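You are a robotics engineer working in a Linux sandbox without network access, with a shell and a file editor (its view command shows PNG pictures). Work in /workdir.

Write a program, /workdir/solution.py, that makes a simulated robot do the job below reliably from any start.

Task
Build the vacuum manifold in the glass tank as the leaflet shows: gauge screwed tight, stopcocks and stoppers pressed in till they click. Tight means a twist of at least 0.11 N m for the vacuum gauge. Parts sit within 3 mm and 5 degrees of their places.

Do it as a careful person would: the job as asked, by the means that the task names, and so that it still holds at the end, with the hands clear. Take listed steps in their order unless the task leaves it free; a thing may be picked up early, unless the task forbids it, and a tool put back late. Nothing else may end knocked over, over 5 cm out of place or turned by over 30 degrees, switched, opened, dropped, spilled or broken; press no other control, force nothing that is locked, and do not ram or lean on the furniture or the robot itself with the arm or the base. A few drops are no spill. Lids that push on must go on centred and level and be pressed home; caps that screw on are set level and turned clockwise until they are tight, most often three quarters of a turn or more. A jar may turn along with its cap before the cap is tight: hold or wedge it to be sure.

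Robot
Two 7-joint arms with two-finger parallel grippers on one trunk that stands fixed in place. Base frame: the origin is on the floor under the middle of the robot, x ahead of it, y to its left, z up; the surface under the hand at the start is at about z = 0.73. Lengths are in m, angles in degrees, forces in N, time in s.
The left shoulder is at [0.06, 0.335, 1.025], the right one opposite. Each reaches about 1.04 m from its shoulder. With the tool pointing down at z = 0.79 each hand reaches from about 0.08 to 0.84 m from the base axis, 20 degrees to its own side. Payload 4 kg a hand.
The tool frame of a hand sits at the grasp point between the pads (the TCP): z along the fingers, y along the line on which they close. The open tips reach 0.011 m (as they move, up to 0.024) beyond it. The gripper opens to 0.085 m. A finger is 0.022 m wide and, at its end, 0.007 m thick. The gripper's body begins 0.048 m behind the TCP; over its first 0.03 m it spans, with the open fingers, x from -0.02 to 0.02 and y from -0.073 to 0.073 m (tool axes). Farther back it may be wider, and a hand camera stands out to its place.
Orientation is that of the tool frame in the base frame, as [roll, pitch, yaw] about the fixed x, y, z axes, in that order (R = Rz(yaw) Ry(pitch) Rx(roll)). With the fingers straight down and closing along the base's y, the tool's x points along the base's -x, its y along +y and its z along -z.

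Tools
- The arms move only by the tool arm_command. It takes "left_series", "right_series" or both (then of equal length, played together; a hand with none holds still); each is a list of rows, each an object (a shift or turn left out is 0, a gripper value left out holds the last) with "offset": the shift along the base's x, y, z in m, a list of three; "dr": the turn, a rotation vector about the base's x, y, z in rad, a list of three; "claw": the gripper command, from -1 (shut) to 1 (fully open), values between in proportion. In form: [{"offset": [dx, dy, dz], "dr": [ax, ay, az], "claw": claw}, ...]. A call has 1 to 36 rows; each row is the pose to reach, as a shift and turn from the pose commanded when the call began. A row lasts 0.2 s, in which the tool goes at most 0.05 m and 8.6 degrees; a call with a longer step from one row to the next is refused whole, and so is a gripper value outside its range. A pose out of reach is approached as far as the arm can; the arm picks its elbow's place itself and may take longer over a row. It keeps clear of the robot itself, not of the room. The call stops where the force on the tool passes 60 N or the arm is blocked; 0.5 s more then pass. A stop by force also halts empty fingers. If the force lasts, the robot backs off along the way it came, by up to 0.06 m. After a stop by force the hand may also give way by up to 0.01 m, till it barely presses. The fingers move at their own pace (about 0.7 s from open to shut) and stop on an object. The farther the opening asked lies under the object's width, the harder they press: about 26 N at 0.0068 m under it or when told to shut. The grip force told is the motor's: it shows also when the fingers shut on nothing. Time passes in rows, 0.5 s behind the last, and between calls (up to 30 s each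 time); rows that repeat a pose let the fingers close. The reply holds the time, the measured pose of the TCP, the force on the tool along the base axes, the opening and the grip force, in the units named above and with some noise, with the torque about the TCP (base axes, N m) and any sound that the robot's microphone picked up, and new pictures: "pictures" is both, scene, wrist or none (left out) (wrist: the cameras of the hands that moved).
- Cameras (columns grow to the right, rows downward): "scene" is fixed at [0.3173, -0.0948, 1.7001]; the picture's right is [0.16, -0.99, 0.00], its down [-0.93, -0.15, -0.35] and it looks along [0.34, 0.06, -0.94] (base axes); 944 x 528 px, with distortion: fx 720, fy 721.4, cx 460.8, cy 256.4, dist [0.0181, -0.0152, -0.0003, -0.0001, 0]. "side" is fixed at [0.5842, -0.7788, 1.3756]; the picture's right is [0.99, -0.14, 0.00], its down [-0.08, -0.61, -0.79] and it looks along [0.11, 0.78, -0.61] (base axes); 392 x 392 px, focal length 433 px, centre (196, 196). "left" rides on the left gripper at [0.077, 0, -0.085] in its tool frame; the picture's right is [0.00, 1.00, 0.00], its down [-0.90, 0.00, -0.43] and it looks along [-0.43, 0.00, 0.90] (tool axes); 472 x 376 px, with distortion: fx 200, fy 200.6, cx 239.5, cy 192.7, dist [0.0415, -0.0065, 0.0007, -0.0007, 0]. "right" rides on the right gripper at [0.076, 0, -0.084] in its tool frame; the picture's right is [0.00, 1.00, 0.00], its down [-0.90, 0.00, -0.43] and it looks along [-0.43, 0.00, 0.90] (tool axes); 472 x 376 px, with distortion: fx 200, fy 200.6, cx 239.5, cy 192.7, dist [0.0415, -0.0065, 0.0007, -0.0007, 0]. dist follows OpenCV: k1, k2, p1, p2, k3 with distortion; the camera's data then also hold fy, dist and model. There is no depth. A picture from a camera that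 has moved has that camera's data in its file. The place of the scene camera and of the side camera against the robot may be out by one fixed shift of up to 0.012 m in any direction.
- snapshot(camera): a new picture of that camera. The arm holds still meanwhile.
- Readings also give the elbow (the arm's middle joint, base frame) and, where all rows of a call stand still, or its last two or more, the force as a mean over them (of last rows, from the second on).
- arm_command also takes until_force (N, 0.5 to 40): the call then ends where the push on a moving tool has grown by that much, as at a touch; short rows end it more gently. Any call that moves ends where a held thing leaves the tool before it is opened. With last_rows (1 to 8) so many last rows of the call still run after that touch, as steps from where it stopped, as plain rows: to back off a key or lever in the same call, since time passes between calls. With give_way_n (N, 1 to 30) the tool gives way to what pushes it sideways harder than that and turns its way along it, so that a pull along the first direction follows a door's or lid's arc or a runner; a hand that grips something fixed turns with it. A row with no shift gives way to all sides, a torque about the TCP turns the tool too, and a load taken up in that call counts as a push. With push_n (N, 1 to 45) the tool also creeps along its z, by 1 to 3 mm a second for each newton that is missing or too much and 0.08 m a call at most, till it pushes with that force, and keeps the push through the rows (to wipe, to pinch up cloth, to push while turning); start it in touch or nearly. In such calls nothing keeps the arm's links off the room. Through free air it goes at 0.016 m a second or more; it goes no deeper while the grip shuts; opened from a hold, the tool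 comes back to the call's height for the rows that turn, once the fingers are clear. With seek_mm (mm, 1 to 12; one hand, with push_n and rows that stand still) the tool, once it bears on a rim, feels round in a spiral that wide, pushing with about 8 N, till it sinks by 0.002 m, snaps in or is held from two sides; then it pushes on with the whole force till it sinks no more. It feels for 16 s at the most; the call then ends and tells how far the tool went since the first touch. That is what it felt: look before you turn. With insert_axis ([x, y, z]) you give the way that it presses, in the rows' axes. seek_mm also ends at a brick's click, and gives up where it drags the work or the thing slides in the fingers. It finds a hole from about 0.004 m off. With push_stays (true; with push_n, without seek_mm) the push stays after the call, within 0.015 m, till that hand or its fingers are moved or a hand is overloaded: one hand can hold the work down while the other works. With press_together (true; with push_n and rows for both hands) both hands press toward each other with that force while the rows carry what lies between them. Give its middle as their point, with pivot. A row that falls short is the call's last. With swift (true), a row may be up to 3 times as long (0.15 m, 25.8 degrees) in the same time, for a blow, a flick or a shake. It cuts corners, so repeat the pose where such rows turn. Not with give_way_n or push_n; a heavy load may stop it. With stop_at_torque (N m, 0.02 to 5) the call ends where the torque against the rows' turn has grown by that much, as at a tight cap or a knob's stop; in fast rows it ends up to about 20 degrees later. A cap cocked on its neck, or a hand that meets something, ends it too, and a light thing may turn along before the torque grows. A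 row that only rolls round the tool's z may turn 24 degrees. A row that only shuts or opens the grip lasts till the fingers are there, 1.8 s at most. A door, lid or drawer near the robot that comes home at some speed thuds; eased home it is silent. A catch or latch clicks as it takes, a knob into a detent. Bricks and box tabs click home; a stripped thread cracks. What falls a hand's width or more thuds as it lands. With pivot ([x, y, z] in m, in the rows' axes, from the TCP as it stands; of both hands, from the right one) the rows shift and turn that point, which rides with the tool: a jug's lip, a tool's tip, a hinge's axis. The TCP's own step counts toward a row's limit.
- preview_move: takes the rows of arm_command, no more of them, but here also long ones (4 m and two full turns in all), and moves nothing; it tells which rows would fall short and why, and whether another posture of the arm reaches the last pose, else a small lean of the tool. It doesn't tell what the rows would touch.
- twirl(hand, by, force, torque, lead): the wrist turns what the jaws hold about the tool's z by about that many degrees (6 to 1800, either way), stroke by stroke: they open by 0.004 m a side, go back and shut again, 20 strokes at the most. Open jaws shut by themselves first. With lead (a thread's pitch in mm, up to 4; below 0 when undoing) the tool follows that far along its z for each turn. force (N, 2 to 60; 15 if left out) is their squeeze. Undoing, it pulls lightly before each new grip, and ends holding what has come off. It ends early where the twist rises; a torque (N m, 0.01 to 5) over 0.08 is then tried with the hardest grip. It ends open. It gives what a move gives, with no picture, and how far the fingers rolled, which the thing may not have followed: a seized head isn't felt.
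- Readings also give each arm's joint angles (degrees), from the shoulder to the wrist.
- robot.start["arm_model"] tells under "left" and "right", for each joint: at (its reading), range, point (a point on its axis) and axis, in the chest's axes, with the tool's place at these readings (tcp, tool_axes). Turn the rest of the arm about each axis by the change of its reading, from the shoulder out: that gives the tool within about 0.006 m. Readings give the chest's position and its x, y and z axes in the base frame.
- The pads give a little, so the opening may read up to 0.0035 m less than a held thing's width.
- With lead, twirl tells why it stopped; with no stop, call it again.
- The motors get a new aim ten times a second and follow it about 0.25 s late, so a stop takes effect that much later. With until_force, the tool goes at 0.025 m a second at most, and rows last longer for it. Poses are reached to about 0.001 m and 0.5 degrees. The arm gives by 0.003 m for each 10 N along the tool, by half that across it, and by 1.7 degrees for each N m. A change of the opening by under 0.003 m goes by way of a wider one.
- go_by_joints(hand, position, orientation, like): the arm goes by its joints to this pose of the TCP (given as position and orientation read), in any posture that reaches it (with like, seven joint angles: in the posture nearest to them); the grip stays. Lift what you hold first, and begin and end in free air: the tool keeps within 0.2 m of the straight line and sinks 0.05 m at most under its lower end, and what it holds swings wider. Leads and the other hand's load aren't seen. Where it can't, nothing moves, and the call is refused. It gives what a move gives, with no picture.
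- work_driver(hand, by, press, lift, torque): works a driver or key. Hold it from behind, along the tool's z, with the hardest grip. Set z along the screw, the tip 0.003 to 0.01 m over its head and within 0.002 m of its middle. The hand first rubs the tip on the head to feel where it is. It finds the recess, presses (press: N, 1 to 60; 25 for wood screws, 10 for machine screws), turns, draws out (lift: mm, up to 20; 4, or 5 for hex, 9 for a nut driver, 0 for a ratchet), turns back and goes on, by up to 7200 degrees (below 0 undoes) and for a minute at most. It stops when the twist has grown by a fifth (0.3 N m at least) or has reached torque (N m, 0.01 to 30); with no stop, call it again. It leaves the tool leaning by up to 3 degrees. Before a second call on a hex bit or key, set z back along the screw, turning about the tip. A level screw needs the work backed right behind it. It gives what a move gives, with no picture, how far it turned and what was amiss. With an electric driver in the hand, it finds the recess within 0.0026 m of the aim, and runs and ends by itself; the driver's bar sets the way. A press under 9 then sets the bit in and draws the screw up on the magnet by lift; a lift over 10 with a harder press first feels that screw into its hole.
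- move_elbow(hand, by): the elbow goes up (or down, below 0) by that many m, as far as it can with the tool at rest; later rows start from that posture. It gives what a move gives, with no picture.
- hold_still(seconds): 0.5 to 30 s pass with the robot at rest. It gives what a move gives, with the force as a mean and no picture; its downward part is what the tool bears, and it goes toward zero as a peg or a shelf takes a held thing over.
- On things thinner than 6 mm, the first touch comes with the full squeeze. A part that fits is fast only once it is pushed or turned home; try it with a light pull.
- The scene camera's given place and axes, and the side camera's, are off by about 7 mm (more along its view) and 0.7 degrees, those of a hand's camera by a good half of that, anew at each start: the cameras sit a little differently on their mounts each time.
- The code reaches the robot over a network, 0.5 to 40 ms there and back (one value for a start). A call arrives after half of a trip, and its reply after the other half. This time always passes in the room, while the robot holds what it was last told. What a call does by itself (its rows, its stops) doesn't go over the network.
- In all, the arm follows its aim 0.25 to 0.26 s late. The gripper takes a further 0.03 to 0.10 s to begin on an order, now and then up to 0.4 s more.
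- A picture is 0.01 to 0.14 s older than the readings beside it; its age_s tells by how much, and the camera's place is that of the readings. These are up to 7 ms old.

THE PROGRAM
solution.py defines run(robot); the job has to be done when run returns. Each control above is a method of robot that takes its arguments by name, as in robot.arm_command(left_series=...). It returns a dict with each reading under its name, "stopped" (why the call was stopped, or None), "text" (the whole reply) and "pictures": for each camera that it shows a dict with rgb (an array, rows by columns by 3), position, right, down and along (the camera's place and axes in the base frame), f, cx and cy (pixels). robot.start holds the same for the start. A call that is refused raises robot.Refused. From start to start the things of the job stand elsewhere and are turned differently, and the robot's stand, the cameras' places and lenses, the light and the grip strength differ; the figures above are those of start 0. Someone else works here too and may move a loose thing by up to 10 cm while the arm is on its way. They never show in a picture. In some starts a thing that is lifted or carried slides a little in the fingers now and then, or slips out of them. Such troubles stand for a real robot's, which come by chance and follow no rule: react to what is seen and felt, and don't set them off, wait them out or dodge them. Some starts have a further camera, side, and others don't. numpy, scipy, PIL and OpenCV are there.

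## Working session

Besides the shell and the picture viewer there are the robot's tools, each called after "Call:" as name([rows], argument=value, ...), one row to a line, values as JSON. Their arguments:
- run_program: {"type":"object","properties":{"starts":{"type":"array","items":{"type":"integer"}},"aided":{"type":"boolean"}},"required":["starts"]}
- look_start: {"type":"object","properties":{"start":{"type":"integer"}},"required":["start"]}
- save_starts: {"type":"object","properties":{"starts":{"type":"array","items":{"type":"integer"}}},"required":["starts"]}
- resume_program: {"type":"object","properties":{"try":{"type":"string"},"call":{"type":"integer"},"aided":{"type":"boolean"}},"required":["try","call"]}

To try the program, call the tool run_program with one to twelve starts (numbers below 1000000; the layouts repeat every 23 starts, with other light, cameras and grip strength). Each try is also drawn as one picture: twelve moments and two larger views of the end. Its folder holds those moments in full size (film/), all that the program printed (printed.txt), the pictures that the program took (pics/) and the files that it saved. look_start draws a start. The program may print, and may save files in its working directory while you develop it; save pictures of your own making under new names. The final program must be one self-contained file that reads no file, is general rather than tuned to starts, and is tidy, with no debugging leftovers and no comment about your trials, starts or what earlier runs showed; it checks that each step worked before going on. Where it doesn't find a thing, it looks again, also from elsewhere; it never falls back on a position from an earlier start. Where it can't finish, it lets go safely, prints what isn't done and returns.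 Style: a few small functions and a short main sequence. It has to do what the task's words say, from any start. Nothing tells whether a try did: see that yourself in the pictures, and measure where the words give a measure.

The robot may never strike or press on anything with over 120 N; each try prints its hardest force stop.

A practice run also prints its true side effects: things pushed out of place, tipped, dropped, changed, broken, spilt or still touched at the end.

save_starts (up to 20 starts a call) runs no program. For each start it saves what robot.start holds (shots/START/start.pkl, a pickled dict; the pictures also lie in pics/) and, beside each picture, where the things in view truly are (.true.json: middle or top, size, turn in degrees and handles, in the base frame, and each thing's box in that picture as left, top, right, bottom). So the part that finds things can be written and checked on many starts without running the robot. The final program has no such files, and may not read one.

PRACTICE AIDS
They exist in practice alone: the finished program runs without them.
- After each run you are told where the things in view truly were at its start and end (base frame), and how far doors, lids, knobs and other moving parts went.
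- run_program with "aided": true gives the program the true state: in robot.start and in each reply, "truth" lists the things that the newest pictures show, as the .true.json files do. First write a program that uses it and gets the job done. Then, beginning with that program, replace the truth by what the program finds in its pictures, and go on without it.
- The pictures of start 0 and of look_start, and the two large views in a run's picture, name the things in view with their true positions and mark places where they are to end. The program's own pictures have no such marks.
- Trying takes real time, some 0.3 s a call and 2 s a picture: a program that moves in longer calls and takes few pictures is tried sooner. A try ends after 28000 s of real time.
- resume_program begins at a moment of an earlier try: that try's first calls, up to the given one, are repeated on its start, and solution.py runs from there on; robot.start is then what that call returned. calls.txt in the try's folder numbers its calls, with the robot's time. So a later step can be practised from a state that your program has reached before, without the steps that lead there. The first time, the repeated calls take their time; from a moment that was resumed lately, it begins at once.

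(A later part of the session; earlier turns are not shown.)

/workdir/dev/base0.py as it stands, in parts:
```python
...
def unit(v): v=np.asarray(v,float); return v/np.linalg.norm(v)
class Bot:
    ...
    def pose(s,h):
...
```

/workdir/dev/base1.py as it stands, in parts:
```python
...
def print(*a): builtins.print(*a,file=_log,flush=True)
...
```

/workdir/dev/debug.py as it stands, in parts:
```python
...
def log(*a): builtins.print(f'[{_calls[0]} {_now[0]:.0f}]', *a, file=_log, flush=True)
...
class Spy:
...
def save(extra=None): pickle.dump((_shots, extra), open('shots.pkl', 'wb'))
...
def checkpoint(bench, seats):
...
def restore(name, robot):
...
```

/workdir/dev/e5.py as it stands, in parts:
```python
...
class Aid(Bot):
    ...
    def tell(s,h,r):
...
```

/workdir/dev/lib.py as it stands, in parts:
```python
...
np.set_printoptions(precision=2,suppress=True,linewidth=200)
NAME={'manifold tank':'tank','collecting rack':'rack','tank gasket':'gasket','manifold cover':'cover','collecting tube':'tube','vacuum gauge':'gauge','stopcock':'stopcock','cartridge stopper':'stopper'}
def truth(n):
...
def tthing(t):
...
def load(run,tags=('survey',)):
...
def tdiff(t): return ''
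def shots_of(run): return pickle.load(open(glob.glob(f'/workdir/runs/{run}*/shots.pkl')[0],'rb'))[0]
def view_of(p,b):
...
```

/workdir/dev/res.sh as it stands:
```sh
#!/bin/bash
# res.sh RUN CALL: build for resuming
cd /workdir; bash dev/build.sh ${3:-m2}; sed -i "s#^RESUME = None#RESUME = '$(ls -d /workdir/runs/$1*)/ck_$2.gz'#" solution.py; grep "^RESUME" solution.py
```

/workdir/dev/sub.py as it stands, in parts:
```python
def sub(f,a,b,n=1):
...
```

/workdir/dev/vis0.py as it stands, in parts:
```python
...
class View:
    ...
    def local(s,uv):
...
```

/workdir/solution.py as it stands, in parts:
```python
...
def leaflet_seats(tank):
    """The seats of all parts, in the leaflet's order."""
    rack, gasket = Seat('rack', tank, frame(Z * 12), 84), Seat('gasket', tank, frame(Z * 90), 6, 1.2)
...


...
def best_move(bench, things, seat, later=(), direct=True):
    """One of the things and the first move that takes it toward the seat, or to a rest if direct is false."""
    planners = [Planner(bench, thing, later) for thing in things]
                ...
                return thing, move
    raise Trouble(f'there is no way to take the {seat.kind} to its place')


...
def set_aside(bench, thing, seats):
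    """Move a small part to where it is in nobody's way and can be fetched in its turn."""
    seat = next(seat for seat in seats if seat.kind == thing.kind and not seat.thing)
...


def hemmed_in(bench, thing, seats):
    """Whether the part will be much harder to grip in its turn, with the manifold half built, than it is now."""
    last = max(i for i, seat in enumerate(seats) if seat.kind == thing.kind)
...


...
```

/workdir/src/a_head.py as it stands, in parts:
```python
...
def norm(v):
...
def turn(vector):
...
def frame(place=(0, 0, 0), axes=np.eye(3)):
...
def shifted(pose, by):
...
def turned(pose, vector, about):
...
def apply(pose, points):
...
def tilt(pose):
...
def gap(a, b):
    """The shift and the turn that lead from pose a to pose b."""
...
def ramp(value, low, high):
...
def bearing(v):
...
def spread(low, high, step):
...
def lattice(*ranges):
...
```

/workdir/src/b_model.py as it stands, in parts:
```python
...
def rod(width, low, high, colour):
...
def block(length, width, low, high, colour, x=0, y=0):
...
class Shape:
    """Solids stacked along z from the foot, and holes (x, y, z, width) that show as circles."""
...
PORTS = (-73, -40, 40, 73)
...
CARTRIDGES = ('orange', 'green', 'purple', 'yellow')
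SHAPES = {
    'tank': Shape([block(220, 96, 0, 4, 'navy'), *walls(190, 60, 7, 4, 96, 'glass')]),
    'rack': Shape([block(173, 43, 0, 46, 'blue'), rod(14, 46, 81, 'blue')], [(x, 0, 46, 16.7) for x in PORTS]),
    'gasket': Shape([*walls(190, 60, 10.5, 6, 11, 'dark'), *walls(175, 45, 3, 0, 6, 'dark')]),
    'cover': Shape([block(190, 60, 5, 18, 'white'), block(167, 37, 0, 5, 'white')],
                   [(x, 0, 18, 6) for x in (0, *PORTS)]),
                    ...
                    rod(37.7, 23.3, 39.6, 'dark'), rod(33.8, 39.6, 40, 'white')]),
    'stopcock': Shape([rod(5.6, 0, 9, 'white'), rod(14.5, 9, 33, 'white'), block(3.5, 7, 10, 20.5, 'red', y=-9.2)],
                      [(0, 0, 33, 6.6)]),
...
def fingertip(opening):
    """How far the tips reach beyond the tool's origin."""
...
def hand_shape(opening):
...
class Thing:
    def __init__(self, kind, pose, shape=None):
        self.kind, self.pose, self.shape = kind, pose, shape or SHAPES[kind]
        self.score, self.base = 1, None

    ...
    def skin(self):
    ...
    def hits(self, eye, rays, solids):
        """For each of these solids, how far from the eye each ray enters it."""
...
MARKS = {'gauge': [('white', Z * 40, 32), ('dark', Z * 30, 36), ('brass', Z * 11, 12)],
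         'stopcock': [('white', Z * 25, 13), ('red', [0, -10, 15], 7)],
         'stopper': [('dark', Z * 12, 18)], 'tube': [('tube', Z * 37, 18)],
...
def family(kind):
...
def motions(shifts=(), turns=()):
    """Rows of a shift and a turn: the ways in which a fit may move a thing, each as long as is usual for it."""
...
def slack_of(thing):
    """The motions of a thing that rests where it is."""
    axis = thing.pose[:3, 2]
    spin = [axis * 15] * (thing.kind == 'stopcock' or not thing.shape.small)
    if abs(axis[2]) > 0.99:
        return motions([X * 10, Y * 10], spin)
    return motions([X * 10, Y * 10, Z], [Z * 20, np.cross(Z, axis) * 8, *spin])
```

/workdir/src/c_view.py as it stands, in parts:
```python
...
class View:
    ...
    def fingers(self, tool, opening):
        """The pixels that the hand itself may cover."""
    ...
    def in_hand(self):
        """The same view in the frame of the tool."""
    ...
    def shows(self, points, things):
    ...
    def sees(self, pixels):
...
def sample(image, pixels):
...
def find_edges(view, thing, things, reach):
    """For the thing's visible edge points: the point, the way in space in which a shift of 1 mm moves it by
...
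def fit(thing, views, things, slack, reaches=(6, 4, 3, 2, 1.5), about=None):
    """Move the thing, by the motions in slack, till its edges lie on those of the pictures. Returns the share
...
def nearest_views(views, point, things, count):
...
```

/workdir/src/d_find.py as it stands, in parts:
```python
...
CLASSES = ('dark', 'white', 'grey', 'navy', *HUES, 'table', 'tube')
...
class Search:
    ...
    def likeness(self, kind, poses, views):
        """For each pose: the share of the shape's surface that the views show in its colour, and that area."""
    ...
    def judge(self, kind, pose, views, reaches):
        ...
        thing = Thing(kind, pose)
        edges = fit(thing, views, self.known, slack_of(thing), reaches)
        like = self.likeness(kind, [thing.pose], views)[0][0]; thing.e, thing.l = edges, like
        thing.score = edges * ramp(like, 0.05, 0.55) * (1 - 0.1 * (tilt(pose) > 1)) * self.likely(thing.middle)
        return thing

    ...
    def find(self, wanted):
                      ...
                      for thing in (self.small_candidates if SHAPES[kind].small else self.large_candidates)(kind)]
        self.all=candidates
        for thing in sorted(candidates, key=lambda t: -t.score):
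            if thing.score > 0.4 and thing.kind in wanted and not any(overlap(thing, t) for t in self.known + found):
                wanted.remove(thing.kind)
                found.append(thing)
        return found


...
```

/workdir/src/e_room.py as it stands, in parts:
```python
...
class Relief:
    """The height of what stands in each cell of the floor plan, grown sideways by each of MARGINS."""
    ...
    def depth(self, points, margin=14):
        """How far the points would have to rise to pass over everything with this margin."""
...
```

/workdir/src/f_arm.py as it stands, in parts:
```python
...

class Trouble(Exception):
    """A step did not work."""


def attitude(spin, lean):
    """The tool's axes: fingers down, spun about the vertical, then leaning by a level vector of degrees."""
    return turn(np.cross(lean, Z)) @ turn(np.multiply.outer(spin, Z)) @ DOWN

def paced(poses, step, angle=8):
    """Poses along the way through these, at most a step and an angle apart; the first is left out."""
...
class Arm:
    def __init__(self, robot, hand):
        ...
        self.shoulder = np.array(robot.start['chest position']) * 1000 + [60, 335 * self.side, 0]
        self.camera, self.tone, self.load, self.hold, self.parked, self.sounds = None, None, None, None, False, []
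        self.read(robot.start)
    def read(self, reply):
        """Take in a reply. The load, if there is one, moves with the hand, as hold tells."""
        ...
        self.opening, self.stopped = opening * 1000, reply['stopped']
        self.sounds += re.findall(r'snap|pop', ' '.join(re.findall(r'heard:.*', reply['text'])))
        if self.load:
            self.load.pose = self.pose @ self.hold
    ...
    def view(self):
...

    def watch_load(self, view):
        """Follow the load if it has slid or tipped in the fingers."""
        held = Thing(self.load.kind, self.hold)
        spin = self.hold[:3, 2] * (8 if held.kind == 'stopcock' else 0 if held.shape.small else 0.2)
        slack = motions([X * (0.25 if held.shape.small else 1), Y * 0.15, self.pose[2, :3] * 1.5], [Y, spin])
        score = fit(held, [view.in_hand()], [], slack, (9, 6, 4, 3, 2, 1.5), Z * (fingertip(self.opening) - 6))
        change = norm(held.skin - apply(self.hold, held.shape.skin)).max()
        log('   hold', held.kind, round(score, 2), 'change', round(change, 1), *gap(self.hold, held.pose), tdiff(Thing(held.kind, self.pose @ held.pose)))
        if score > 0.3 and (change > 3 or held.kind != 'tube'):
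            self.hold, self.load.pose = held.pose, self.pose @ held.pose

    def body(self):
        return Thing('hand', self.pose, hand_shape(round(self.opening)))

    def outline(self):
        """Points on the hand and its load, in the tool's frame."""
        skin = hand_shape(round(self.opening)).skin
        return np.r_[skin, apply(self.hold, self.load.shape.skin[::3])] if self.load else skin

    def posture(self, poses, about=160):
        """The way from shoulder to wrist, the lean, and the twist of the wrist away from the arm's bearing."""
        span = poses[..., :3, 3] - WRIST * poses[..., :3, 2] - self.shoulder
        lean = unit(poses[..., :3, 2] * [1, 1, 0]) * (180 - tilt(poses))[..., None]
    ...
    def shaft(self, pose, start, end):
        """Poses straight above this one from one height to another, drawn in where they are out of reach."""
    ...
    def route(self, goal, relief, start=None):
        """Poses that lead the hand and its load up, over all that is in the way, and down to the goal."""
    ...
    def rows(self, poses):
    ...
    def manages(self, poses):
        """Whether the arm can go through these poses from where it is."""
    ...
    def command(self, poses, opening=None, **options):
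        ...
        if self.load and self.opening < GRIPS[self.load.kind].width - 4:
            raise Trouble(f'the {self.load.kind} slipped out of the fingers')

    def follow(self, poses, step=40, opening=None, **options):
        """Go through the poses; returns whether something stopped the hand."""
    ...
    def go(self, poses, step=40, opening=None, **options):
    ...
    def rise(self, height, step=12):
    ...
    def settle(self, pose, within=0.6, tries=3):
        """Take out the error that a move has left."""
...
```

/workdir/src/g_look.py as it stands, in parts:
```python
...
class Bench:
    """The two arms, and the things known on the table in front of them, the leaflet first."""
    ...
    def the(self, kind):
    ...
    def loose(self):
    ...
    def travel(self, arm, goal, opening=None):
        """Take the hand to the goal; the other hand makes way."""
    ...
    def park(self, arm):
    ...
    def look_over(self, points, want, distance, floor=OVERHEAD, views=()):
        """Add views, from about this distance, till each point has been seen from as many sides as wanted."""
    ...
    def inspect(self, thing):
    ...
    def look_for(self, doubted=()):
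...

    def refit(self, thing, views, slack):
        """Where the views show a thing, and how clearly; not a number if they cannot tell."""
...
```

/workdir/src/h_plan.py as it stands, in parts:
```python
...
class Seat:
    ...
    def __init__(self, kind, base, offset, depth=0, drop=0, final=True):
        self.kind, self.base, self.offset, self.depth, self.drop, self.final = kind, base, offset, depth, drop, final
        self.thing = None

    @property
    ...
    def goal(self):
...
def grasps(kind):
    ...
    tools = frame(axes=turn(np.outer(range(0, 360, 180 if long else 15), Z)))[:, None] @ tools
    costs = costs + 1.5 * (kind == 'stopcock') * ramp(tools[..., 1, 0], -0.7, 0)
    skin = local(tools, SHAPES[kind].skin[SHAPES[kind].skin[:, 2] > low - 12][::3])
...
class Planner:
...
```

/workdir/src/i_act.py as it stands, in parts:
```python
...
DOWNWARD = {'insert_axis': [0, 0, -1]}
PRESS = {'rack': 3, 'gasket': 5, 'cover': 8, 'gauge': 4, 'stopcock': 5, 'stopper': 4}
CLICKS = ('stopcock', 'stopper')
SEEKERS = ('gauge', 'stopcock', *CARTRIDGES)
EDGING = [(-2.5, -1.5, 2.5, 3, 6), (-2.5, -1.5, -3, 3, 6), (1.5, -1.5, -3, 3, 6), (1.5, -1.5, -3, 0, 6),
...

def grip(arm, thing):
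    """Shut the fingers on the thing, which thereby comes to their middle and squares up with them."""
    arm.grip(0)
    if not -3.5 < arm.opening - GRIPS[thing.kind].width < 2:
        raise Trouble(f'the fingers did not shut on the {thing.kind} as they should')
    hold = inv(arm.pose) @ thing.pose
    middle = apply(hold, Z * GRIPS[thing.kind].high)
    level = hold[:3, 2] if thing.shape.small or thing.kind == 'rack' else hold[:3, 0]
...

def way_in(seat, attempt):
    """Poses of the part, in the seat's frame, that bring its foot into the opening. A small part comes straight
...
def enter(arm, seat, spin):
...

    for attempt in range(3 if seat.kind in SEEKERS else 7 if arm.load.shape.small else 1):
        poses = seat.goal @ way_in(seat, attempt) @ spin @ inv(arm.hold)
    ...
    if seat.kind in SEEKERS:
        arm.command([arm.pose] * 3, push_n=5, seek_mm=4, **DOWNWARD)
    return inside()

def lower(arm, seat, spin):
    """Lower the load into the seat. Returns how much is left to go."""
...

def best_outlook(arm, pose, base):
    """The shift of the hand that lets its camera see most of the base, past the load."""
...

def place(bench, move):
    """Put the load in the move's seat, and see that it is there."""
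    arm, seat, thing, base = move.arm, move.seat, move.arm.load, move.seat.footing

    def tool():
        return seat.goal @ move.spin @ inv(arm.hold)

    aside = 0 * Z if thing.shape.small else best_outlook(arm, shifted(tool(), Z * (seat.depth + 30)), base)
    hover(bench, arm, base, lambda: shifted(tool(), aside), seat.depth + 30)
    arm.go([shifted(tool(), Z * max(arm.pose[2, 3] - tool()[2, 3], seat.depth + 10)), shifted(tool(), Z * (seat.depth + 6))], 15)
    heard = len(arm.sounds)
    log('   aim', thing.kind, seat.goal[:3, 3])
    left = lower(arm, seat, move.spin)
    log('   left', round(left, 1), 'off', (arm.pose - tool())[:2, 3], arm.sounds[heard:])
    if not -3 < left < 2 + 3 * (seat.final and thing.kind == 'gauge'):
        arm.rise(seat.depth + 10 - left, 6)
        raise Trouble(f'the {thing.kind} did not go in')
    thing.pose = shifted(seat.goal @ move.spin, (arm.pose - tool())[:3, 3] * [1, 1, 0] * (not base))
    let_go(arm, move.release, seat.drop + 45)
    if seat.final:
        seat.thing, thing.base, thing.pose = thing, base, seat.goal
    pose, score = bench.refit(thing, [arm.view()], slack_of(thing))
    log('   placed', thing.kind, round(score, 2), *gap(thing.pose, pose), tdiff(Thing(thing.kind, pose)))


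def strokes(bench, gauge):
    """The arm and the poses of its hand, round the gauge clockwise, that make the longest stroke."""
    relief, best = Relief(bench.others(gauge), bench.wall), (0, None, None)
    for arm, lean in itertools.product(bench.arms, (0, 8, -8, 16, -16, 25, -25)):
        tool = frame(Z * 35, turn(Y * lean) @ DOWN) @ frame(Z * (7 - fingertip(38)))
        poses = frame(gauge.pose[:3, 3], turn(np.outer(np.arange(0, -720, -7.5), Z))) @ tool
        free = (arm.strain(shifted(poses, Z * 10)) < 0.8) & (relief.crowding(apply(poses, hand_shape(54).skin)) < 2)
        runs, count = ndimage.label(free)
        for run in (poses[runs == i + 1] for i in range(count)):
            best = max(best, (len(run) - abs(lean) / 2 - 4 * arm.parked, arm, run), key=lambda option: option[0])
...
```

View /workdir/pics/a.png

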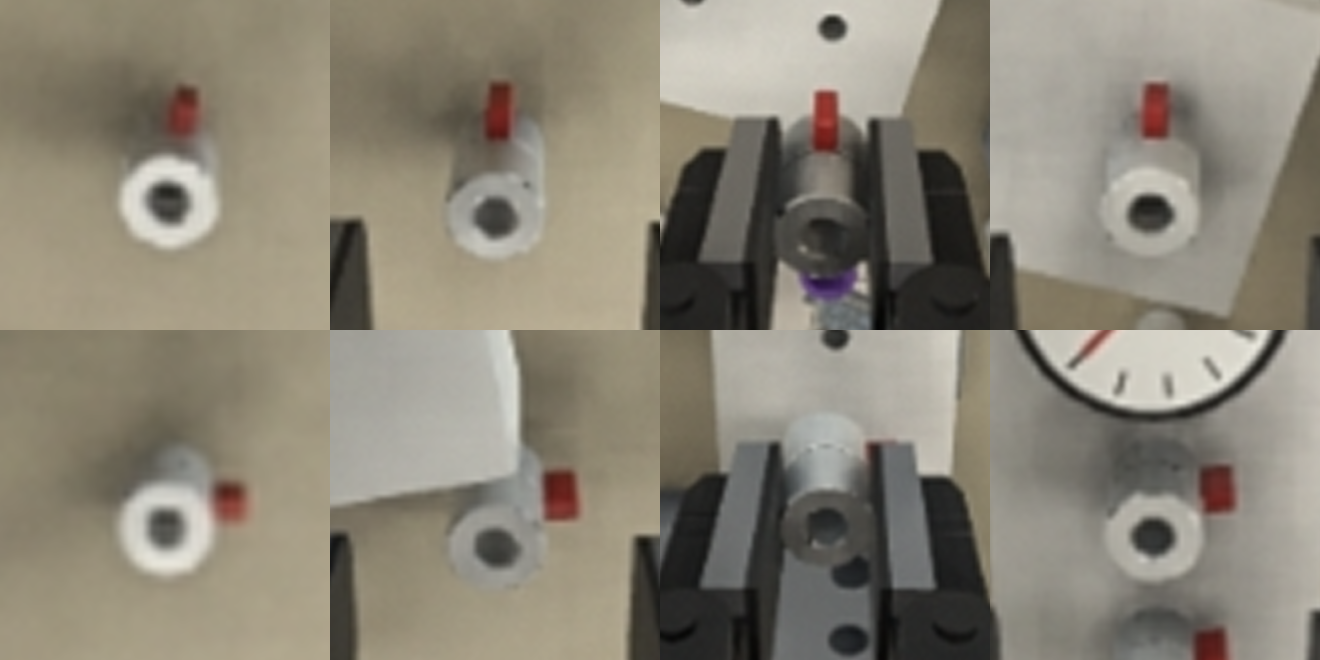

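```bash
cd /workdir/dev; cat >> ../src/d_find.py <<'E'


def lever_turn(stopcock, view):
    """By how much a stopcock is turned from its pose, going by the red of its lever, and how exactly that is told."""
    middle = apply(stopcock.pose, Z * 15)
    span = spread(-1, 1, 0.04) * 15 * view.lens[0, 0] / local(view.pose, middle)[2]
    pixels = view.pixels(middle) + lattice(span, span)
    pixels = pixels[view.sees(pixels)]
    red = sample(view.classes, pixels)[:, CLASSES.index('red')] / 255 if len(pixels) else np.zeros(0)
    if red.sum() < 20:
        return 0, np.inf
    rays, angles, centres = view.rays(pixels), np.arange(-60, 61, 5), []
    for spin in frame(axes=turn(np.outer(angles, Z))):
        *body, lever = Thing('stopcock', stopcock.pose @ spin).hits(view.eye, rays, stopcock.shape.solids)
        shown = lever < np.min(body, 0)
        centres.append(pixels[shown].mean(0) if 0.5 < shown.sum() / red.sum() < 2 else (1e3, 1e3))
    offsets = np.array(centres) - red @ pixels / red.sum()
    best = np.clip(np.argmin(norm(offsets)), 1, len(angles) - 2)
    slope = (offsets[best + 1] - offsets[best - 1]) / 10
    if norm(offsets[best]) > 2 or norm(slope) > 1:
        return 0, np.inf
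    return angles[best] - offsets[best] @ slope / (slope @ slope), 0.3 / norm(slope)
E
cat > t32.py <<'E'
from lib import *
import lib
shots=shots_of('028'); b,seats=restore('/workdir/runs/028_start6/ck_172.gz',None)
T=[tthing(t) for t in truth(6) if t['name']=='stopcock']
fin=[Thing('stopcock',frame((654.4,y,835),turn(Z*a))) for y,a in ((99,-77),(66,-84),(-14,-93))]
data=[]
for i,p in enumerate(shots):
    v=view_of(p,b); c=p['call']
    for t in T+fin:
        gone={-134:289,-59:317,-285:348,-243:381}; y=t.middle[1]
        if t in fin:
            k=fin.index(t)
            if not (312,341,376)[k]<=c<=(413,447,471)[k]: continue
        elif c>gone[min(gone,key=lambda g:abs(g-y))]: continue
        if not v.sees(v.pixels(t.skin)).mean()>0.98 or norm(v.eye-t.middle)>300: continue
        u=Thing('stopcock',t.pose); sc=fit(u,[v],[],motions([X*10,Y*10]))
        if sc>0.6: data.append((i,v,u))
def test(lo,hi,out,show=False):
    sh=Shape([rod(5.6,0,9,'white'),rod(14.5,9,33,'white'),block(3.5,out-5.7,lo,hi,'red',y=-(out+5.7)/2)]); SHAPES['stopcock']=sh; e=[]
    for i,v,u in data:
        a,s=lever_turn(Thing('stopcock',u.pose),v); eye=local(u.pose,v.eye)
        if show: print(i,'az',round(bearing(eye[:2]*[1,1])+90),'d',round(norm(eye)),'el',round(np.degrees(np.arcsin(eye[2]/norm(eye)))),'err',round(a,1),'sig',round(s,1))
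        if s<9: e.append((a,s))
    e=np.array(e); return len(e),np.sqrt(np.sum((e[:,0]/e[:,1])**2)/len(e))
print(test(10,20.5,12.7,True))
for dz in (-1,0,1,2): print(dz,[np.round(test(10+dz,20.5+dz,o),2) for o in (12.2,12.7,13.2)])
E
python3 t32.py
```

```text
0 az 247 d 257 el 58 err 5.8 sig 1.3
2 az 173 d 273 el 61 err 0 sig inf
4 az -90 d 289 el 42 err 14.2 sig 2.2
7 az 90 d 257 el 74 err -4.5 sig 2.0
13 az 56 d 245 el 73 err -2.6 sig 1.9
13 az 213 d 296 el 52 err 0 sig inf
14 az 50 d 181 el 62 err -5.4 sig 1.4
16 az 184 d 307 el 63 err 0 sig inf
16 az -2 d 182 el 67 err 0.6 sig 1.4
17 az 87 d 280 el 75 err -4.7 sig 2.3
18 az 85 d 174 el 64 err -4.3 sig 1.6
20 az 74 d 205 el 59 err -5.1 sig 1.8
20 az 80 d 191 el 68 err -5.4 sig 1.8
21 az -87 d 216 el 68 err 5.7 sig 1.8
22 az -85 d 174 el 64 err 5.5 sig 1.5
23 az 73 d 187 el 80 err -2.0 sig 1.0
23 az 12 d 184 el 89 err -0.5 sig 1.1
24 az 72 d 177 el 79 err -2.9 sig 0.9
24 az 25 d 174 el 89 err -0.6 sig 1.1
24 az -85 d 190 el 66 err 3.0 sig 1.6
27 az 66 d 204 el 74 err -4.9 sig 1.2
27 az -55 d 199 el 81 err 0.8 sig 1.6
28 az 65 d 191 el 73 err -4.2 sig 1.1
28 az -55 d 186 el 80 err 2.3 sig 1.4
31 az 137 d 239 el 82 err -3.5 sig 1.6
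31 az 248 d 245 el 75 err 2.6 sig 1.4
32 az 143 d 246 el 83 err -2.7 sig 1.6
32 az 251 d 254 el 74 err 3.8 sig 1.6
34 az 64 d 281 el 75 err -3.2 sig 2.4
34 az -23 d 273 el 84 err -1.1 sig 1.9
35 az -25 d 232 el 84 err -0.1 sig 1.5
36 az -25 d 237 el 84 err -0.2 sig 1.5
37 az 223 d 298 el 49 err 0 sig inf
39 az 148 d 287 el 78 err 0 sig inf
(29, np.float64(2.665191700494975))
-1 [array([29.  ,  3.76]), array([29.  ,  3.79]), array([29.  ,  3.85])]
0 [array([29.  ,  2.61]), array([29.  ,  2.67]), array([29.  ,  2.63])]
1 [array([29.  ,  1.47]), array([29. ,  1.4]), array([29.  ,  1.34])]
2 [array([29.  ,  0.75]), array([29.  ,  0.72]), array([29.  ,  0.75])]
```

```bash
cd /workdir/dev; python3 - <<'E'
s=open('t32.py').read(); s=s[:s.index('print(test(10')]
s+='''
near=[d for d in data if norm(d[1].eye-d[2].middle)<200]
for lo,hi in ((11,23.5),(12,22.5),(12,23),(13,21.5),(13,22),(13,23),(14,21),(14,22)):
    r=test(lo,hi,12.7); sc=[]
    for i,v,u in near:
        t=Thing('stopcock',u.pose); rows=find_edges(v,t,[],2); rows=rows[local(t.pose,rows[:,:3])[:,1]<-7.6]; sc+=list(np.minimum(np.abs(rows[:,6]),1.5))
    print(lo,hi,np.round(r,2),round(np.mean(sc),2))
for i in (29,30,31,33,34,35,36,38,39,40,41,43,44,45,46): print(i,shots[i]['call'],shots[i]['cam'],end='; ')
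'''
open('t33.py','w').write(s)
E
python3 t33.py; grep -n "snap [0-9]\|hold" ../runs/028*/log.txt | awk -F'[][ ]+' '$2>400 && $2<510 {printf "%s:%s ", $2, $5}'
```

```text
11 23.5 [29.    0.72] 0.44
12 22.5 [29.    0.72] 0.36
12 23 [29.    0.84] 0.42
13 21.5 [29.    0.76] 0.38
13 22 [29.    0.83] 0.37
13 23 [29.    1.27] 0.49
14 21 [29.    0.83] 0.45
14 22 [29.    1.26] 0.44
29 402 left; 30 404 left; 31 413 left; 33 436 left; 34 447 left; 35 449 left; 36 456 left; 38 461 left; 39 471 left; 40 473 left; 41 481 left; 43 488 right; 44 498 right; 45 500 right; 46 508 right; 402:29 404:30 413:31 413:orange 433:32 436:33 447:34 447:green 449:35 449:green 456:36 459:37 461:38 471:39 471:purple 473:40 473:purple 481:41 486:42 488:43 498:44 498:yellow 500:45 500:yellow 508:46 
```

```bash
cd /workdir; grep -E "hold|placed" runs/024*/log.txt | sed 's/\[ */[/g; s/  */ /g' | cut -c1-110 | head -14; cd dev; python3 - <<'E'
from sub import sub
sub('src/b_model.py',"block(3.5, 7, 10, 20.5, 'red', y=-9.2)]","block(3.5, 7, 12.3, 22.2, 'red', y=-9.2)]")
sub('src/b_model.py',"('red', [0, -10, 15], 7)","('red', [0, -10, 17], 7)")
sub('src/b_model.py',"""    axis = thing.pose[:3, 2]
    spin = [axis * 15] * (thing.kind == 'stopcock' or not thing.shape.small)
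    if abs(axis[2]) > 0.99:
        return motions([X * 10, Y * 10], spin)
    return motions([X * 10, Y * 10, Z], [Z * 20, np.cross(Z, axis) * 8, *spin])
""","""    axis = thing.pose[:3, 2]
    if abs(axis[2]) > 0.99:
        return motions([X * 10, Y * 10], [axis * 15 * (not thing.shape.small)])
    return motions([X * 10, Y * 10, Z], [Z * 20, np.cross(Z, axis) * 8, axis * 15 * (thing.kind == 'stopcock')])
""")
s=open('/workdir/src/d_find.py').read()
s=s.replace("    middle = apply(stopcock.pose, Z * 15)\n","    middle = apply(stopcock.pose, Z * 17)\n")
s+='''

def follow_lever(thing, views):
    """Turn a stopcock about its axis to where the views show its lever. Returns whether they do so clearly."""
    if thing.kind != 'stopcock':
        return True
    angles, doubts = np.transpose([(0, 12), *[lever_turn(thing, view) for view in views]])
    thing.pose = thing.pose @ frame(axes=turn(Z * np.average(angles, weights=doubts ** -2)))
    return np.sum(doubts ** -2) > 2.5 ** -2
'''
s=s.replace("""        edges = fit(thing, views, self.known, slack_of(thing), reaches)
        like = self.likeness(kind, [thing.pose], views)[0][0]; thing.e, thing.l = edges, like
""","""        edges = fit(thing, views, self.known, slack_of(thing), reaches)
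        like = self.likeness(kind, [thing.pose], views)[0][0]
""").replace("        self.all=candidates\n","").replace("""                wanted.remove(thing.kind)
                found.append(thing)
""","""                wanted.remove(thing.kind)
                follow_lever(thing, nearest_views(self.views, thing.middle, self.known, 4))
                found.append(thing)
""")
open('/workdir/src/d_find.py','w').write(s)

sub('src/f_arm.py','''class Trouble(Exception):
    """A step did not work."""
''','''class Trouble(Exception):
    """A step did not work, and these things may no longer be where they were."""

    def __init__(self, message, *doubted):
        super().__init__(message)
        self.doubted = doubted
''')
sub('src/f_arm.py',"self.camera, self.tone, self.load, self.hold, self.parked, self.sounds = None, None, None, None, False, []",
 "self.camera, self.tone, self.load, self.hold, self.parked, self.clicks = None, None, None, None, False, 0")
sub('src/f_arm.py',"""        self.sounds += re.findall(r'snap|pop', ' '.join(re.findall(r'heard:.*', reply['text'])))
""","""        heard = ' '.join(re.findall(r'heard:.*', reply['text']))
        self.clicks += heard.count('snap') - heard.count('pop')
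""")
s=open('/workdir/src/f_arm.py').read()
a=s.index("    def watch_load"); b=s.index("    def body")
s=s[:a]+'''    def watch_load(self, view):
        """Follow the load if it has slid or tipped in the fingers."""
        pads, up, small = Z * (fingertip(self.opening) - 6), self.pose[2, :3], self.load.shape.small

        def refit(pose, slide):
            held = Thing(self.load.kind, pose)
            slack = motions([X * (0.25 if small else 1), Y * 0.15, up * slide], [Y, pose[:3, 2] * 0.2 * (not small)])
            held.score = fit(held, [view.in_hand()], [], slack, (9, 6, 4, 3, 2, 1.5), pads)
            return held

        options = [refit(self.hold, 0.3)]
        for drop, tip in [(0, 0)] if options[0].score > 0.5 else lattice((0, 5, 10), (0, -7, 7, -15, 15, -25, 25)):
            options.append(refit(shifted(turned(self.hold, Y * tip, pads), -up * drop), 1.5))
        held = max(options, key=lambda option: option.score + 0.12 * (option is options[0]))
        change = norm(held.skin - apply(self.hold, held.shape.skin)).max()
        if held.score > 0.3 and (change > 3 or held.kind != 'tube'):
            sure = follow_lever(held, [view.in_hand()])
            log('   hold', held.kind, np.round([o.score * 10 for o in options[:2]], 1), round(held.score, 2), sure, 'change', round(change, 1), *gap(self.hold, held.pose), tdiff(Thing(held.kind, self.pose @ held.pose)))
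            self.hold, self.load.pose = held.pose, self.pose @ held.pose
        else: log('   hold kept', held.kind, round(options[0].score, 2), round(held.score, 2), round(change, 1), tdiff(self.load))

'''+s[b:]
s=s.replace("""            raise Trouble(f'the {self.load.kind} slipped out of the fingers')
""","""            lost, self.load = self.load, None
            raise Trouble(f'the {lost.kind} slipped out of the fingers', lost)
""")
open('/workdir/src/f_arm.py','w').write(s)

s=open('/workdir/src/g_look.py').read()
a=s.index("    def refit")
s=s[:a]+'''    def showing(self, thing, views):
        points, others = apply(thing.pose, thing.shape.edges[::3, 0]), self.others(thing)
        return [view for view in views if view.shows(points, others).mean() > 0.4]

    def refit(self, thing, views):
        """The thing where the views show it, with how clearly they do; not a number if they cannot tell."""
        seen, views = copy.copy(thing), self.showing(thing, views)
        seen.score = fit(seen, views, self.others(thing), slack_of(thing)) if views else np.nan
        seen.exact = follow_lever(seen, views)
        return seen

    def check(self, arm, place, focus):
        """Take a picture, refit the load and the thing in focus to it, and see that the things round the place
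        are still there."""
        view, doubted = arm.view(), []
        if arm.load:
            arm.watch_load(view)
        for thing in self.things[1:]:
            near = thing in self.loose() and thing.kind != 'tube' and norm((thing.middle - place)[:2]) < 110 + thing.shape.radius
            if thing is focus or near:
                seen = self.refit(thing, [view])
                if thing is focus or seen.score < 0.4: log('   seen', '*' * (thing is focus), thing.kind, round(seen.score, 2), 'was', round(thing.score, 2), gap(thing.pose, seen.pose)[0], round(gap(thing.pose, seen.pose)[1][2], 1), tdiff(seen))
                if seen.score < (0.35 if thing is focus else 0.2):
                    doubted += [self.the('tank') if thing.base else thing] * (thing not in self.confirmed)
                    self.confirmed |= {thing} if thing.base else set()
                elif thing is focus and seen.score > 0:
                    self.move(thing, seen.pose)
        if doubted:
            raise Trouble(f'the {doubted[0].kind} was not where it had been', *doubted)
'''
open('/workdir/src/g_look.py','w').write(s)
sub('src/b_model.py',"self.score, self.base = 1, None","self.score, self.exact, self.base = 1, True, None")
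sub('src/h_plan.py',"1.5 * (kind == 'stopcock') * ramp(tools[..., 1, 0], -0.7, 0)","3 * (kind == 'stopcock') * ramp(tools[..., 1, 0], -0.75, 0.7)")

s=open('/workdir/src/i_act.py').read()
a=s.index("def grip("); b=s.index("def way_in")
s=s[:a]+'''def grip(arm, thing, opening):
    """Shut the fingers on the thing, which thereby comes to their middle and squares up with them."""
    arm.grip(0)
    if not -3.5 < arm.opening - GRIPS[thing.kind].width < 2:
        let_go(arm, opening, 30)
        raise Trouble(f'the fingers did not shut on the {thing.kind} as they should', thing)
    hold = inv(arm.pose) @ thing.pose
    middle = apply(hold, Z * GRIPS[thing.kind].high)
    level = hold[:3, 2] if thing.shape.small or thing.kind == 'rack' else hold[:3, 0]
    hold = turned(hold, np.degrees(np.cross(level, unit(level * [1, 0, 1]))), middle)
    arm.load, arm.hold = thing, shifted(hold, -Y * middle[1])


def let_go(arm, opening, rise):
    arm.load = None
    arm.grip(opening)
    arm.rise(rise)


def take(bench, thing, move):
    """Come down on the thing and grip it."""
    arm, planned = move.arm, thing.pose
    clear = thing.skin[:, 2].max() - apply(thing.pose @ move.grasp, hand_shape(round(move.opening)).skin)[:, 2].min()
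    hover(bench, arm, thing, lambda: thing.pose @ move.grasp, clear + 15, move.opening)
    if norm(gap(planned, thing.pose)[0]) > 5 or norm(gap(planned, thing.pose)[1]) > 20:
        raise Trouble(f'the {thing.kind} stands a little otherwise than planned for')
    tool = thing.pose @ move.grasp
    arm.go(arm.shaft(tool, arm.pose[2, 3] - tool[2, 3], clear + 3), 12)
    arm.settle(shifted(tool, Z * (clear + 3)), 1)
    if arm.follow([tool], 4, until_force=4) and arm.pose[2, 3] > tool[2, 3] + 2:
        arm.rise(clear + 10)
        raise Trouble(f'the fingers met something on their way to the {thing.kind}', thing)
    arm.settle(tool)
    grip(arm, thing, move.opening)


'''+s[b:]
s=s.replace("for attempt in range(3 if seat.kind in SEEKERS else 7 if arm.load.shape.small else 1):","for attempt in range(DABS.get(family(seat.kind), 2)):")
s=s.replace("SEEKERS = (","DABS = {'tube': 7, 'gauge': 3, 'stopcock': 3, 'cartridge': 6, 'stopper': 7}\nSEEKERS = (")
s=s.replace("push_n=5, seek_mm=4,","push_n=5, seek_mm=3,")
a=s.index("def lower("); b=s.index("def best_outlook")
s=s[:a]+'''def press(arm, force):
    arm.command([arm.pose] * 6, push_n=force, give_way_n=1, **DOWNWARD)


def press_to_click(arm, clicks):
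    """Press harder and harder till so many things in all have clicked in and not popped out again."""
    for force in (4, 7, 12):
        if arm.clicks < clicks:
            press(arm, force)


def lower(arm, seat, spin):
    """Lower the load into the seat and press it home. Returns how much is left to go."""
    tool, clicks = seat.goal @ spin @ inv(arm.hold), arm.clicks + (seat.final and seat.kind in CLICKS)

    def left():
        return arm.pose[2, 3] - tool[2, 3]

    if not seat.depth:
        arm.settle(shifted(tool, Z * 2.5))
    if not seat.depth or enter(arm, seat, spin):
        for height, step in (seat.drop + 4, 5), (seat.drop or -1, 1.2):
            if left() > height + step:
                arm.follow([shifted(arm.pose, Z * (height - left()))], step, until_force=2.5)
        if seat.final and seat.kind in PRESS:
            press(arm, PRESS[seat.kind])
        press_to_click(arm, clicks)
    for reach in (2, 3.5) * (seat.final and seat.kind in ('gasket', 'cover')):
        if left() > 0.7:
            arm.command(paced(shifted(arm.pose, CROSS @ seat.goal[:3, :3].T * reach), reach / 3), push_n=3, **DOWNWARD)
            press(arm, PRESS[seat.kind])
    return left() - seat.drop


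'''+s[b:]
s=s.replace("PRESS = {'rack': 3, 'gasket': 5, 'cover': 8, 'gauge': 4, 'stopcock': 5, 'stopper': 4}","PRESS = {'rack': 3, 'gasket': 5, 'cover': 8, 'gauge': 4}")
a=s.index("def place("); b=s.index("def strokes")
s=s[:a]+'''def place(bench, move):
    """Put the load in the move's seat and let go of it."""
    arm, seat, thing, base = move.arm, move.seat, move.arm.load, move.seat.footing

    def tool():
        return seat.goal @ move.spin @ inv(arm.hold)

    aside = best_outlook(arm, shifted(tool(), Z * (seat.depth + 30)), base) if base and not thing.shape.small else 0 * Z
    hover(bench, arm, base, lambda: shifted(tool(), aside), seat.depth + 30)
    arm.go([shifted(tool(), Z * max(arm.pose[2, 3] - tool()[2, 3], seat.depth + 10)), shifted(tool(), Z * (seat.depth + 6))], 15)
    log('   aim', thing.kind, seat.goal[:3, 3], arm.clicks)
    left = lower(arm, seat, move.spin)
    log('   left', round(left, 1), 'off', (arm.pose - tool())[:2, 3], arm.clicks)
    if seat.depth and left > LEEWAY.get(thing.kind, 2) or left > 8:
        arm.rise(seat.depth + 10 - min(left, seat.depth), 4)
        raise Trouble(f'the {thing.kind} did not go in')
    thing.pose = shifted(seat.goal @ move.spin, (arm.pose - tool())[:3, 3] * [1, 1, 0] * (not base))
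    if seat.final:
        seat.thing, thing.base, thing.pose = thing, base, seat.goal
    let_go(arm, move.release, seat.drop + 45)


def reseat(bench, move, clicks):
    """Grip a fitted part again, turn it to where it belongs and press till all that popped out has clicked in."""
    arm, part = move.arm, move.seat.thing
    take(bench, part, move._replace(grasp=move.spin @ move.grasp, opening=move.release))
    if part.kind == 'stopcock':
        arm.follow([turned(arm.pose, gap(part.pose, move.seat.goal)[1], part.pose[:3, 3])], push_n=3, give_way_n=1, **DOWNWARD)
    press_to_click(arm, clicks)
    part.pose = move.seat.goal
    let_go(arm, move.release, 45)


'''+s[b:]
s=s.replace("CLICKS = (","LEEWAY = {'gasket': 0.5, 'cover': 1.2, 'gauge': 5, 'tube': 5, 'rack': 3}\nCLICKS = (")
s=s.replace("""        arm.grip(0)
        if abs(arm.opening - GRIPS['gauge'].width) > 3:
            raise Trouble('the fingers did not shut on the gauge as they should')
""","""        arm.grip(0)
        if abs(arm.opening - GRIPS['gauge'].width) > 3:
            let_go(arm, 54, 40)
            raise Trouble('the fingers did not shut on the gauge as they should', bench.the('tank'))
""")
open('/workdir/src/i_act.py','w').write(s)
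E
cat > ../src/j_job.py <<'E'


# ---------------------------------------------------------------- the job

def leaflet_seats(tank):
    """The seats of all parts, in the leaflet's order."""
    rack = Seat('rack', tank, frame(Z * 12), 84)
    tubes = [Seat('tube', rack, frame((x, 0, 4)), 42, 9 * (abs(x) > 50)) for x in sorted(PORTS, key=abs, reverse=True)]
    gasket, cover = Seat('gasket', tank, frame(Z * 90), 6, 1.2), Seat('cover', tank, frame(Z * 96), 5)
    stopcocks = [Seat('stopcock', cover, frame((x, 0, 9)), 9) for x in PORTS]
    cartridges = [Seat(colour, cover, frame((x, 0, 32)), 10) for colour, x in zip(CARTRIDGES, PORTS)]
    stoppers = [Seat('stopper', below, frame(Z * 63), 7) for below in cartridges]
    return [rack, *tubes, gasket, cover, Seat('gauge', cover, frame(Z * 10), 8), *stopcocks, *cartridges, *stoppers]


def feasible(bench, thing, move):
    arm, start = move.arm, thing.pose @ move.grasp
    end, relief = shifted(move.seat.goal, Z * move.seat.drop) @ move.spin @ move.grasp, bench.relief(arm)
    bench.park(*[other for other in bench.arms if other is not arm])
    return arm.manages(np.r_[arm.route(start, relief), arm.route(end, relief, start)])


def best_move(bench, things, seat, later=(), direct=True):
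    """One of the things and the first move that takes it toward the seat, or to a rest if direct is false."""
    planners = [Planner(bench, thing, later) for thing in things]
    for detours in (0, 1, 2)[not direct:1 + 2 * things[0].shape.small]:
        options = [(planner.thing, move) for planner in planners
                   for move in itertools.islice(planner.moves(seat, detours, direct), 5)]
        for thing, move in sorted(options, key=lambda option: option[1].cost):
            if (move.cost < 12 + 12 * detours or detours == 2 or not thing.shape.small) and feasible(bench, thing, move):
                log('MOVE', thing.kind, thing.middle, round(tilt(thing.pose)), move.arm.hand, round(move.cost, 1), 'lean', round(180 - tilt(move.grasp)),
                    'open', move.opening, move.release, 'to', 'seat' if move.seat is seat else (move.seat.base and move.seat.base.kind, move.seat.goal[:3, 3], round(tilt(move.seat.goal))))
                return thing, move
    return things[0], None


def verify(bench, seats, views):
    """See that the parts are in these seats, and return them as seen. One that is not there is loose again."""
    def amiss(seat):
        return not (seen[seat].score > 0.35 and norm(gap(seat.goal, seen[seat].pose)[0]) < 3)

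    seen = {seat: bench.refit(seat.thing, views) for seat in seats}
    for seat in seats:
        if amiss(seat) or not seen[seat].exact:
            shape = seat.thing.shape
            points = shape.skin[shape.colours == 'red'][::2] * [1, 1.1, 1] if seat.kind == 'stopcock' else shape.edges[::6, 0] + Z
            views = bench.look_over(apply(seat.goal, points), 1.5, 170, views=views)
            seen[seat] = bench.refit(seat.thing, views)
        log('   placed', seat.kind, round(seen[seat].score, 2), seen[seat].exact, *gap(seat.goal, seen[seat].pose), tdiff(seen[seat]))
    lost = [seat for seat in seats if amiss(seat) and seen[seat].score < 0.45]
    parts = [seat.thing for seat in lost]
    for seat in lost:
        seat.thing.base = seat.thing = None
    if lost:
        raise Trouble(f'the {lost[0].kind} is not in its seat', *parts)
    return list(seen.values())


def make_sure(bench, move, clicks):
    """See that the part just fitted sits right and that nothing has popped out; else press or turn it again."""
    for _ in range(3):
        seen, = verify(bench, [move.seat], [move.arm.view()])
        askew = seen.kind == 'stopcock' and seen.exact and norm(gap(seen.pose, move.seat.goal)[1]) > 3
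        if not askew and move.arm.clicks >= clicks:
            return
        move.seat.thing.pose = seen.pose
        reseat(bench, move, clicks)


def carry(bench, thing, move):
    """Take the thing to the move's seat; if it will not go in, put it back."""
    arm, seat = move.arm, move.seat
    take(bench, thing, move)
    origin, clicks = Seat(thing.kind, None, thing.pose, sunk(thing, bench.things), final=False), arm.clicks
    arm.rise(origin.depth + 20)
    for _ in range(4):
        try:
            place(bench, move)
            break
        except Trouble as trouble:
            log('TROUBLE', trouble)
            if not arm.load:
                raise
            bench.look_for(trouble.doubted)
    else:
        place(bench, move._replace(seat=origin, spin=frame(), release=move.opening))
        raise Trouble(f'the {thing.kind} did not go in', thing)
    bench.confirmed.clear()
    if seat.final and seat.kind != 'tube':
        make_sure(bench, move, clicks + (seat.kind in CLICKS))
    elif not seat.final and (tilt(seat.goal) > 1 or not bench.refit(thing, [arm.view()]).score > 0.5):
        bench.inspect(thing)


def set_aside(bench, thing, seats):
    """Move a small part to where it is in nobody's way and can be fetched in its turn."""
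    seat = next(seat for seat in seats if seat.kind == thing.kind and not seat.thing)
    later = [Thing(s.kind, s.goal) for s in seats[:seats.index(seat)] if not s.thing]
    _, move = best_move(bench, [thing], seat, later, False) if thing in bench.things else (thing, None)
    if not move:
        raise Trouble(f'there is no way to move the {thing.kind} aside', thing)
    carry(bench, thing, move)


def hemmed_in(bench, thing, seats):
    """Whether the part will be much harder to grip in its turn, with the manifold half built, than it is now."""
    last = max(i for i, seat in enumerate(seats) if seat.kind == thing.kind)
    earlier = [Thing(seat.kind, seat.goal) for seat in seats[:last]]
    gone = {t.kind for t in earlier} - {thing.kind}
    planner = Planner(bench, thing)
    then = Relief([t for t in planner.others if t.kind not in gone] + earlier, bench.wall)
    now, later = (np.min(planner.own + planner.table(thing.pose, relief)) for relief in (planner.now, then))
    return later > max(5.5, now + 2)


def overhanging(bench, thing):
    """The small parts that reach over a large one."""
    inner = apply(thing.pose, thing.shape.skin - thing.shape.normals * 1.5)
    return [other for other in bench.loose() if other is not thing and other.shape.small and not thing.shape.small
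            and norm(other.middle - thing.middle) < 130 and Relief([other], 0).depth(inner, 0) > 0]


def neighbours(bench, thing):
    """The small parts round a thing, the nearest first."""
    away = {other: KDTree(thing.skin).query(other.middle)[0] for other in bench.loose()
            if other is not thing and other.shape.small and other.kind != 'tube'}
    return sorted((other for other in away if away[other] < 70), key=away.get)


def advance(bench, seat, seats):
    """Make one move toward filling the seat."""
    things = [thing for thing in bench.loose() if thing.kind == seat.kind]
    if not things:
        raise Trouble(f'no {seat.kind} was found')
    obstacles = overhanging(bench, things[0])
    thing, move = (things[0], None) if obstacles else best_move(bench, things, seat)
    if move:
        return carry(bench, thing, move)
    for other in obstacles or neighbours(bench, thing):
        return set_aside(bench, other, seats)
    raise Trouble(f'there is no way to take the {seat.kind} to its place', thing)


def fill(bench, seat, seats):
    for _ in range(8):
        if not seat.thing:
            advance(bench, seat, seats)
    if not seat.thing:
        raise Trouble(f'the {seat.kind} did not reach its place')
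    if seat.kind == 'gauge' and not seat.done:
        screw_in(bench, seat.thing)
    seat.done = True


def persist(bench, step, *arguments, tries=6):
    """Try a step till it works, looking after each trouble for what may have moved."""
    trouble = None
    for _ in range(tries):
        try:
            if trouble:
                bench.look_for(trouble.doubted)
            return step(bench, *arguments)
        except Trouble as error:
            trouble = error
            log('TROUBLE', trouble)
            free_hands(bench)
    raise trouble


def free_hands(bench):
    """Set down gently whatever a hand still holds."""
    for arm in bench.arms:
        if arm.load:
            with contextlib.suppress(Trouble):
                bench.travel(arm, shifted(arm.pose, next(Planner(bench, arm.load).free_spots(1), arm.load.middle) - arm.load.middle + Z * 120))
                arm.follow([shifted(arm.pose, -Z * 125)], 4, until_force=3)
                let_go(arm, min(arm.opening + 15, 85), 60)


def clear_the_way(bench, seats):
    """Set aside the small parts that the growing manifold would hem in."""
    for thing in bench.loose():
        if thing.shape.small and thing.kind != 'tube' and hemmed_in(bench, thing, seats):
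            with contextlib.suppress(Trouble):
                persist(bench, set_aside, thing, seats, tries=3)


def assemble(bench, seats):
    """Fill the seats in their order, and then look over the finished manifold."""
    for seat in seats:
        if not (seat.thing and seat.done):
            persist(bench, fill, seat, seats)
    tops = [seat for seat in seats if seat.kind == 'stopper']
    verify(bench, tops, bench.look_over(np.concatenate([seat.thing.skin[::9] + Z for seat in tops]), 1, 200))


def run(robot):
    bench, seats = Bench(robot), []
    try:
        persist(bench, Bench.survey, tries=2)
        if not bench.the('tank'):
            raise Trouble('the tank was not found')
        seats = leaflet_seats(bench.the('tank'))
        clear_the_way(bench, seats)
        persist(bench, assemble, seats, tries=2)
    except (Trouble, robot.Refused) as trouble:
        free_hands(bench)
        print(f'Not finished: {trouble}. Not done:', ', '.join(s.kind for s in seats if not (s.thing and s.done)) or 'all')
    for arm in bench.arms:
        bench.park(arm)
E
python3 - <<'E'
from sub import sub
sub('src/h_plan.py',"        self.thing = None\n","        self.thing, self.done = None, False\n")
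E
cat > m2.py <<'E'
RESUME = None
_fill, _run = fill, run
def fill(bench, seat, seats):
    if not seat.thing: checkpoint(bench, seats)
    _fill(bench, seat, seats)
def patch(b, seats):
    for a in b.arms: a.__dict__.setdefault('clicks', 0)
    for t in b.things: t.__dict__.setdefault('exact', True)
    for s in seats: s.__dict__.setdefault('done', bool(s.thing))
def run(robot):
    spy = Spy(robot)
    try:
        if RESUME:
            b, seats = restore(RESUME, spy); patch(b, seats)
            if 'before' in globals(): before(b, seats)
            persist(b, assemble, seats, tries=2)
            for a in b.arms: b.park(a)
        else: _run(spy)
    except Exception: log(traceback.format_exc()); print('EXC', traceback.format_exc()[-200:])
    log('END'); print('real', round(time.time() - _t0)); save()
E
cat m2.py > e9.py; cat >> e9.py <<'E'
def before(b, seats):
    seat = seats[8]; arm = b.arms[0]; grasp = inv(seat.goal) @ shifted(arm.pose, -Z * 45); grasp[:2, 3] = 0
    make_sure(b, Move(0, arm, grasp, 36.5, seat, frame(), 36.5), 0)
E
cd ..; bash dev/res.sh 028 312 e9; sed -n '138,142p' runs/028_start6/calls.txt; tail -2 runs/028_start6/calls.txt
```

```text
[66 127] hold rack 0.71 change 1.2 [-0.6 -0.2 0.8] [0. -0.6 -0. ] T[-0.5 0.4 1.1] tilt 0 dyaw -0.1
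[77 145] placed rack 0.67 [1.1 -0.6 0. ] [0. 0. 0.1] T[-0.1 0.9 -0.5] tilt 0 dyaw -0.1
[90 161] hold tube 0.67 change 1.1 [-1. -0.2 -0.3] [0. -0.8 0. ] T[0.5 0.9 0.1] tilt 1
[92 162] hold tube 0.79 change 0.6 [-0.4 -0.2 0.4] [-0. -0.3 -0. ] T[0.5 -0.1 1.4] tilt 1
[100 173] placed tube 0.9 [0.2 -1.9 0. ] [0. 0. 0.] T[0.4 0.8 0.5] tilt 0
[112 190] hold tube 0.48 change 0.3 [-0. 0. -0.2] [0. 0. 0.] T[-0.3 -1.2 0.6] tilt 0
[114 192] hold tube 0.59 change 3.8 [-1.4 0. -3.5] [0. -0.6 -0. ] T[-0.1 -1.2 -2.9] tilt 0
[127 208] placed tube 0.84 [-1.8 -0.2 0. ] [0. 0. 0.] T[0.1 0.1 -0.5] tilt 0
[139 225] hold tube 0.69 change 1.4 [-1.3 -0.2 -0.4] [0. -1.1 0. ] T[-0.6 -0.4 0.7] tilt 0
[141 226] hold tube 0.83 change 0.4 [-0.2 -0.1 0.2] [0. -0.2 -0. ] T[-0.1 -0.2 0.5] tilt 1
[148 236] placed tube 0.97 [-0.3 0.2 0. ] [0. 0. 0.] T[0. 0.9 -0.5] tilt 0
[160 249] hold tube 0.72 change 1.5 [-1.4 -0.2 -0.2] [0. -1.3 0. ] T[0.2 -0. -0. ] tilt 0
[162 250] hold tube 0.84 change 0.4 [-0.3 -0.1 -0.1] [0. -0.3 -0. ] T[-0.4 -0.2 0.1] tilt 1
[172 263] placed tube 0.96 [-0.7 -0.6 0. ] [0. 0. 0.] T[0.7 1.1 -0.5] tilt 0
1901 solution.py
RESUME = '/workdir/runs/028_start6/ck_312.gz'
138 224.6 s arm_command
139 224.7 s snapshot
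140 225.9 s arm_command
141 225.9 s snapshot
142 227.2 s arm_command
549 818.0 s arm_command
550 818.0 s snapshot
```

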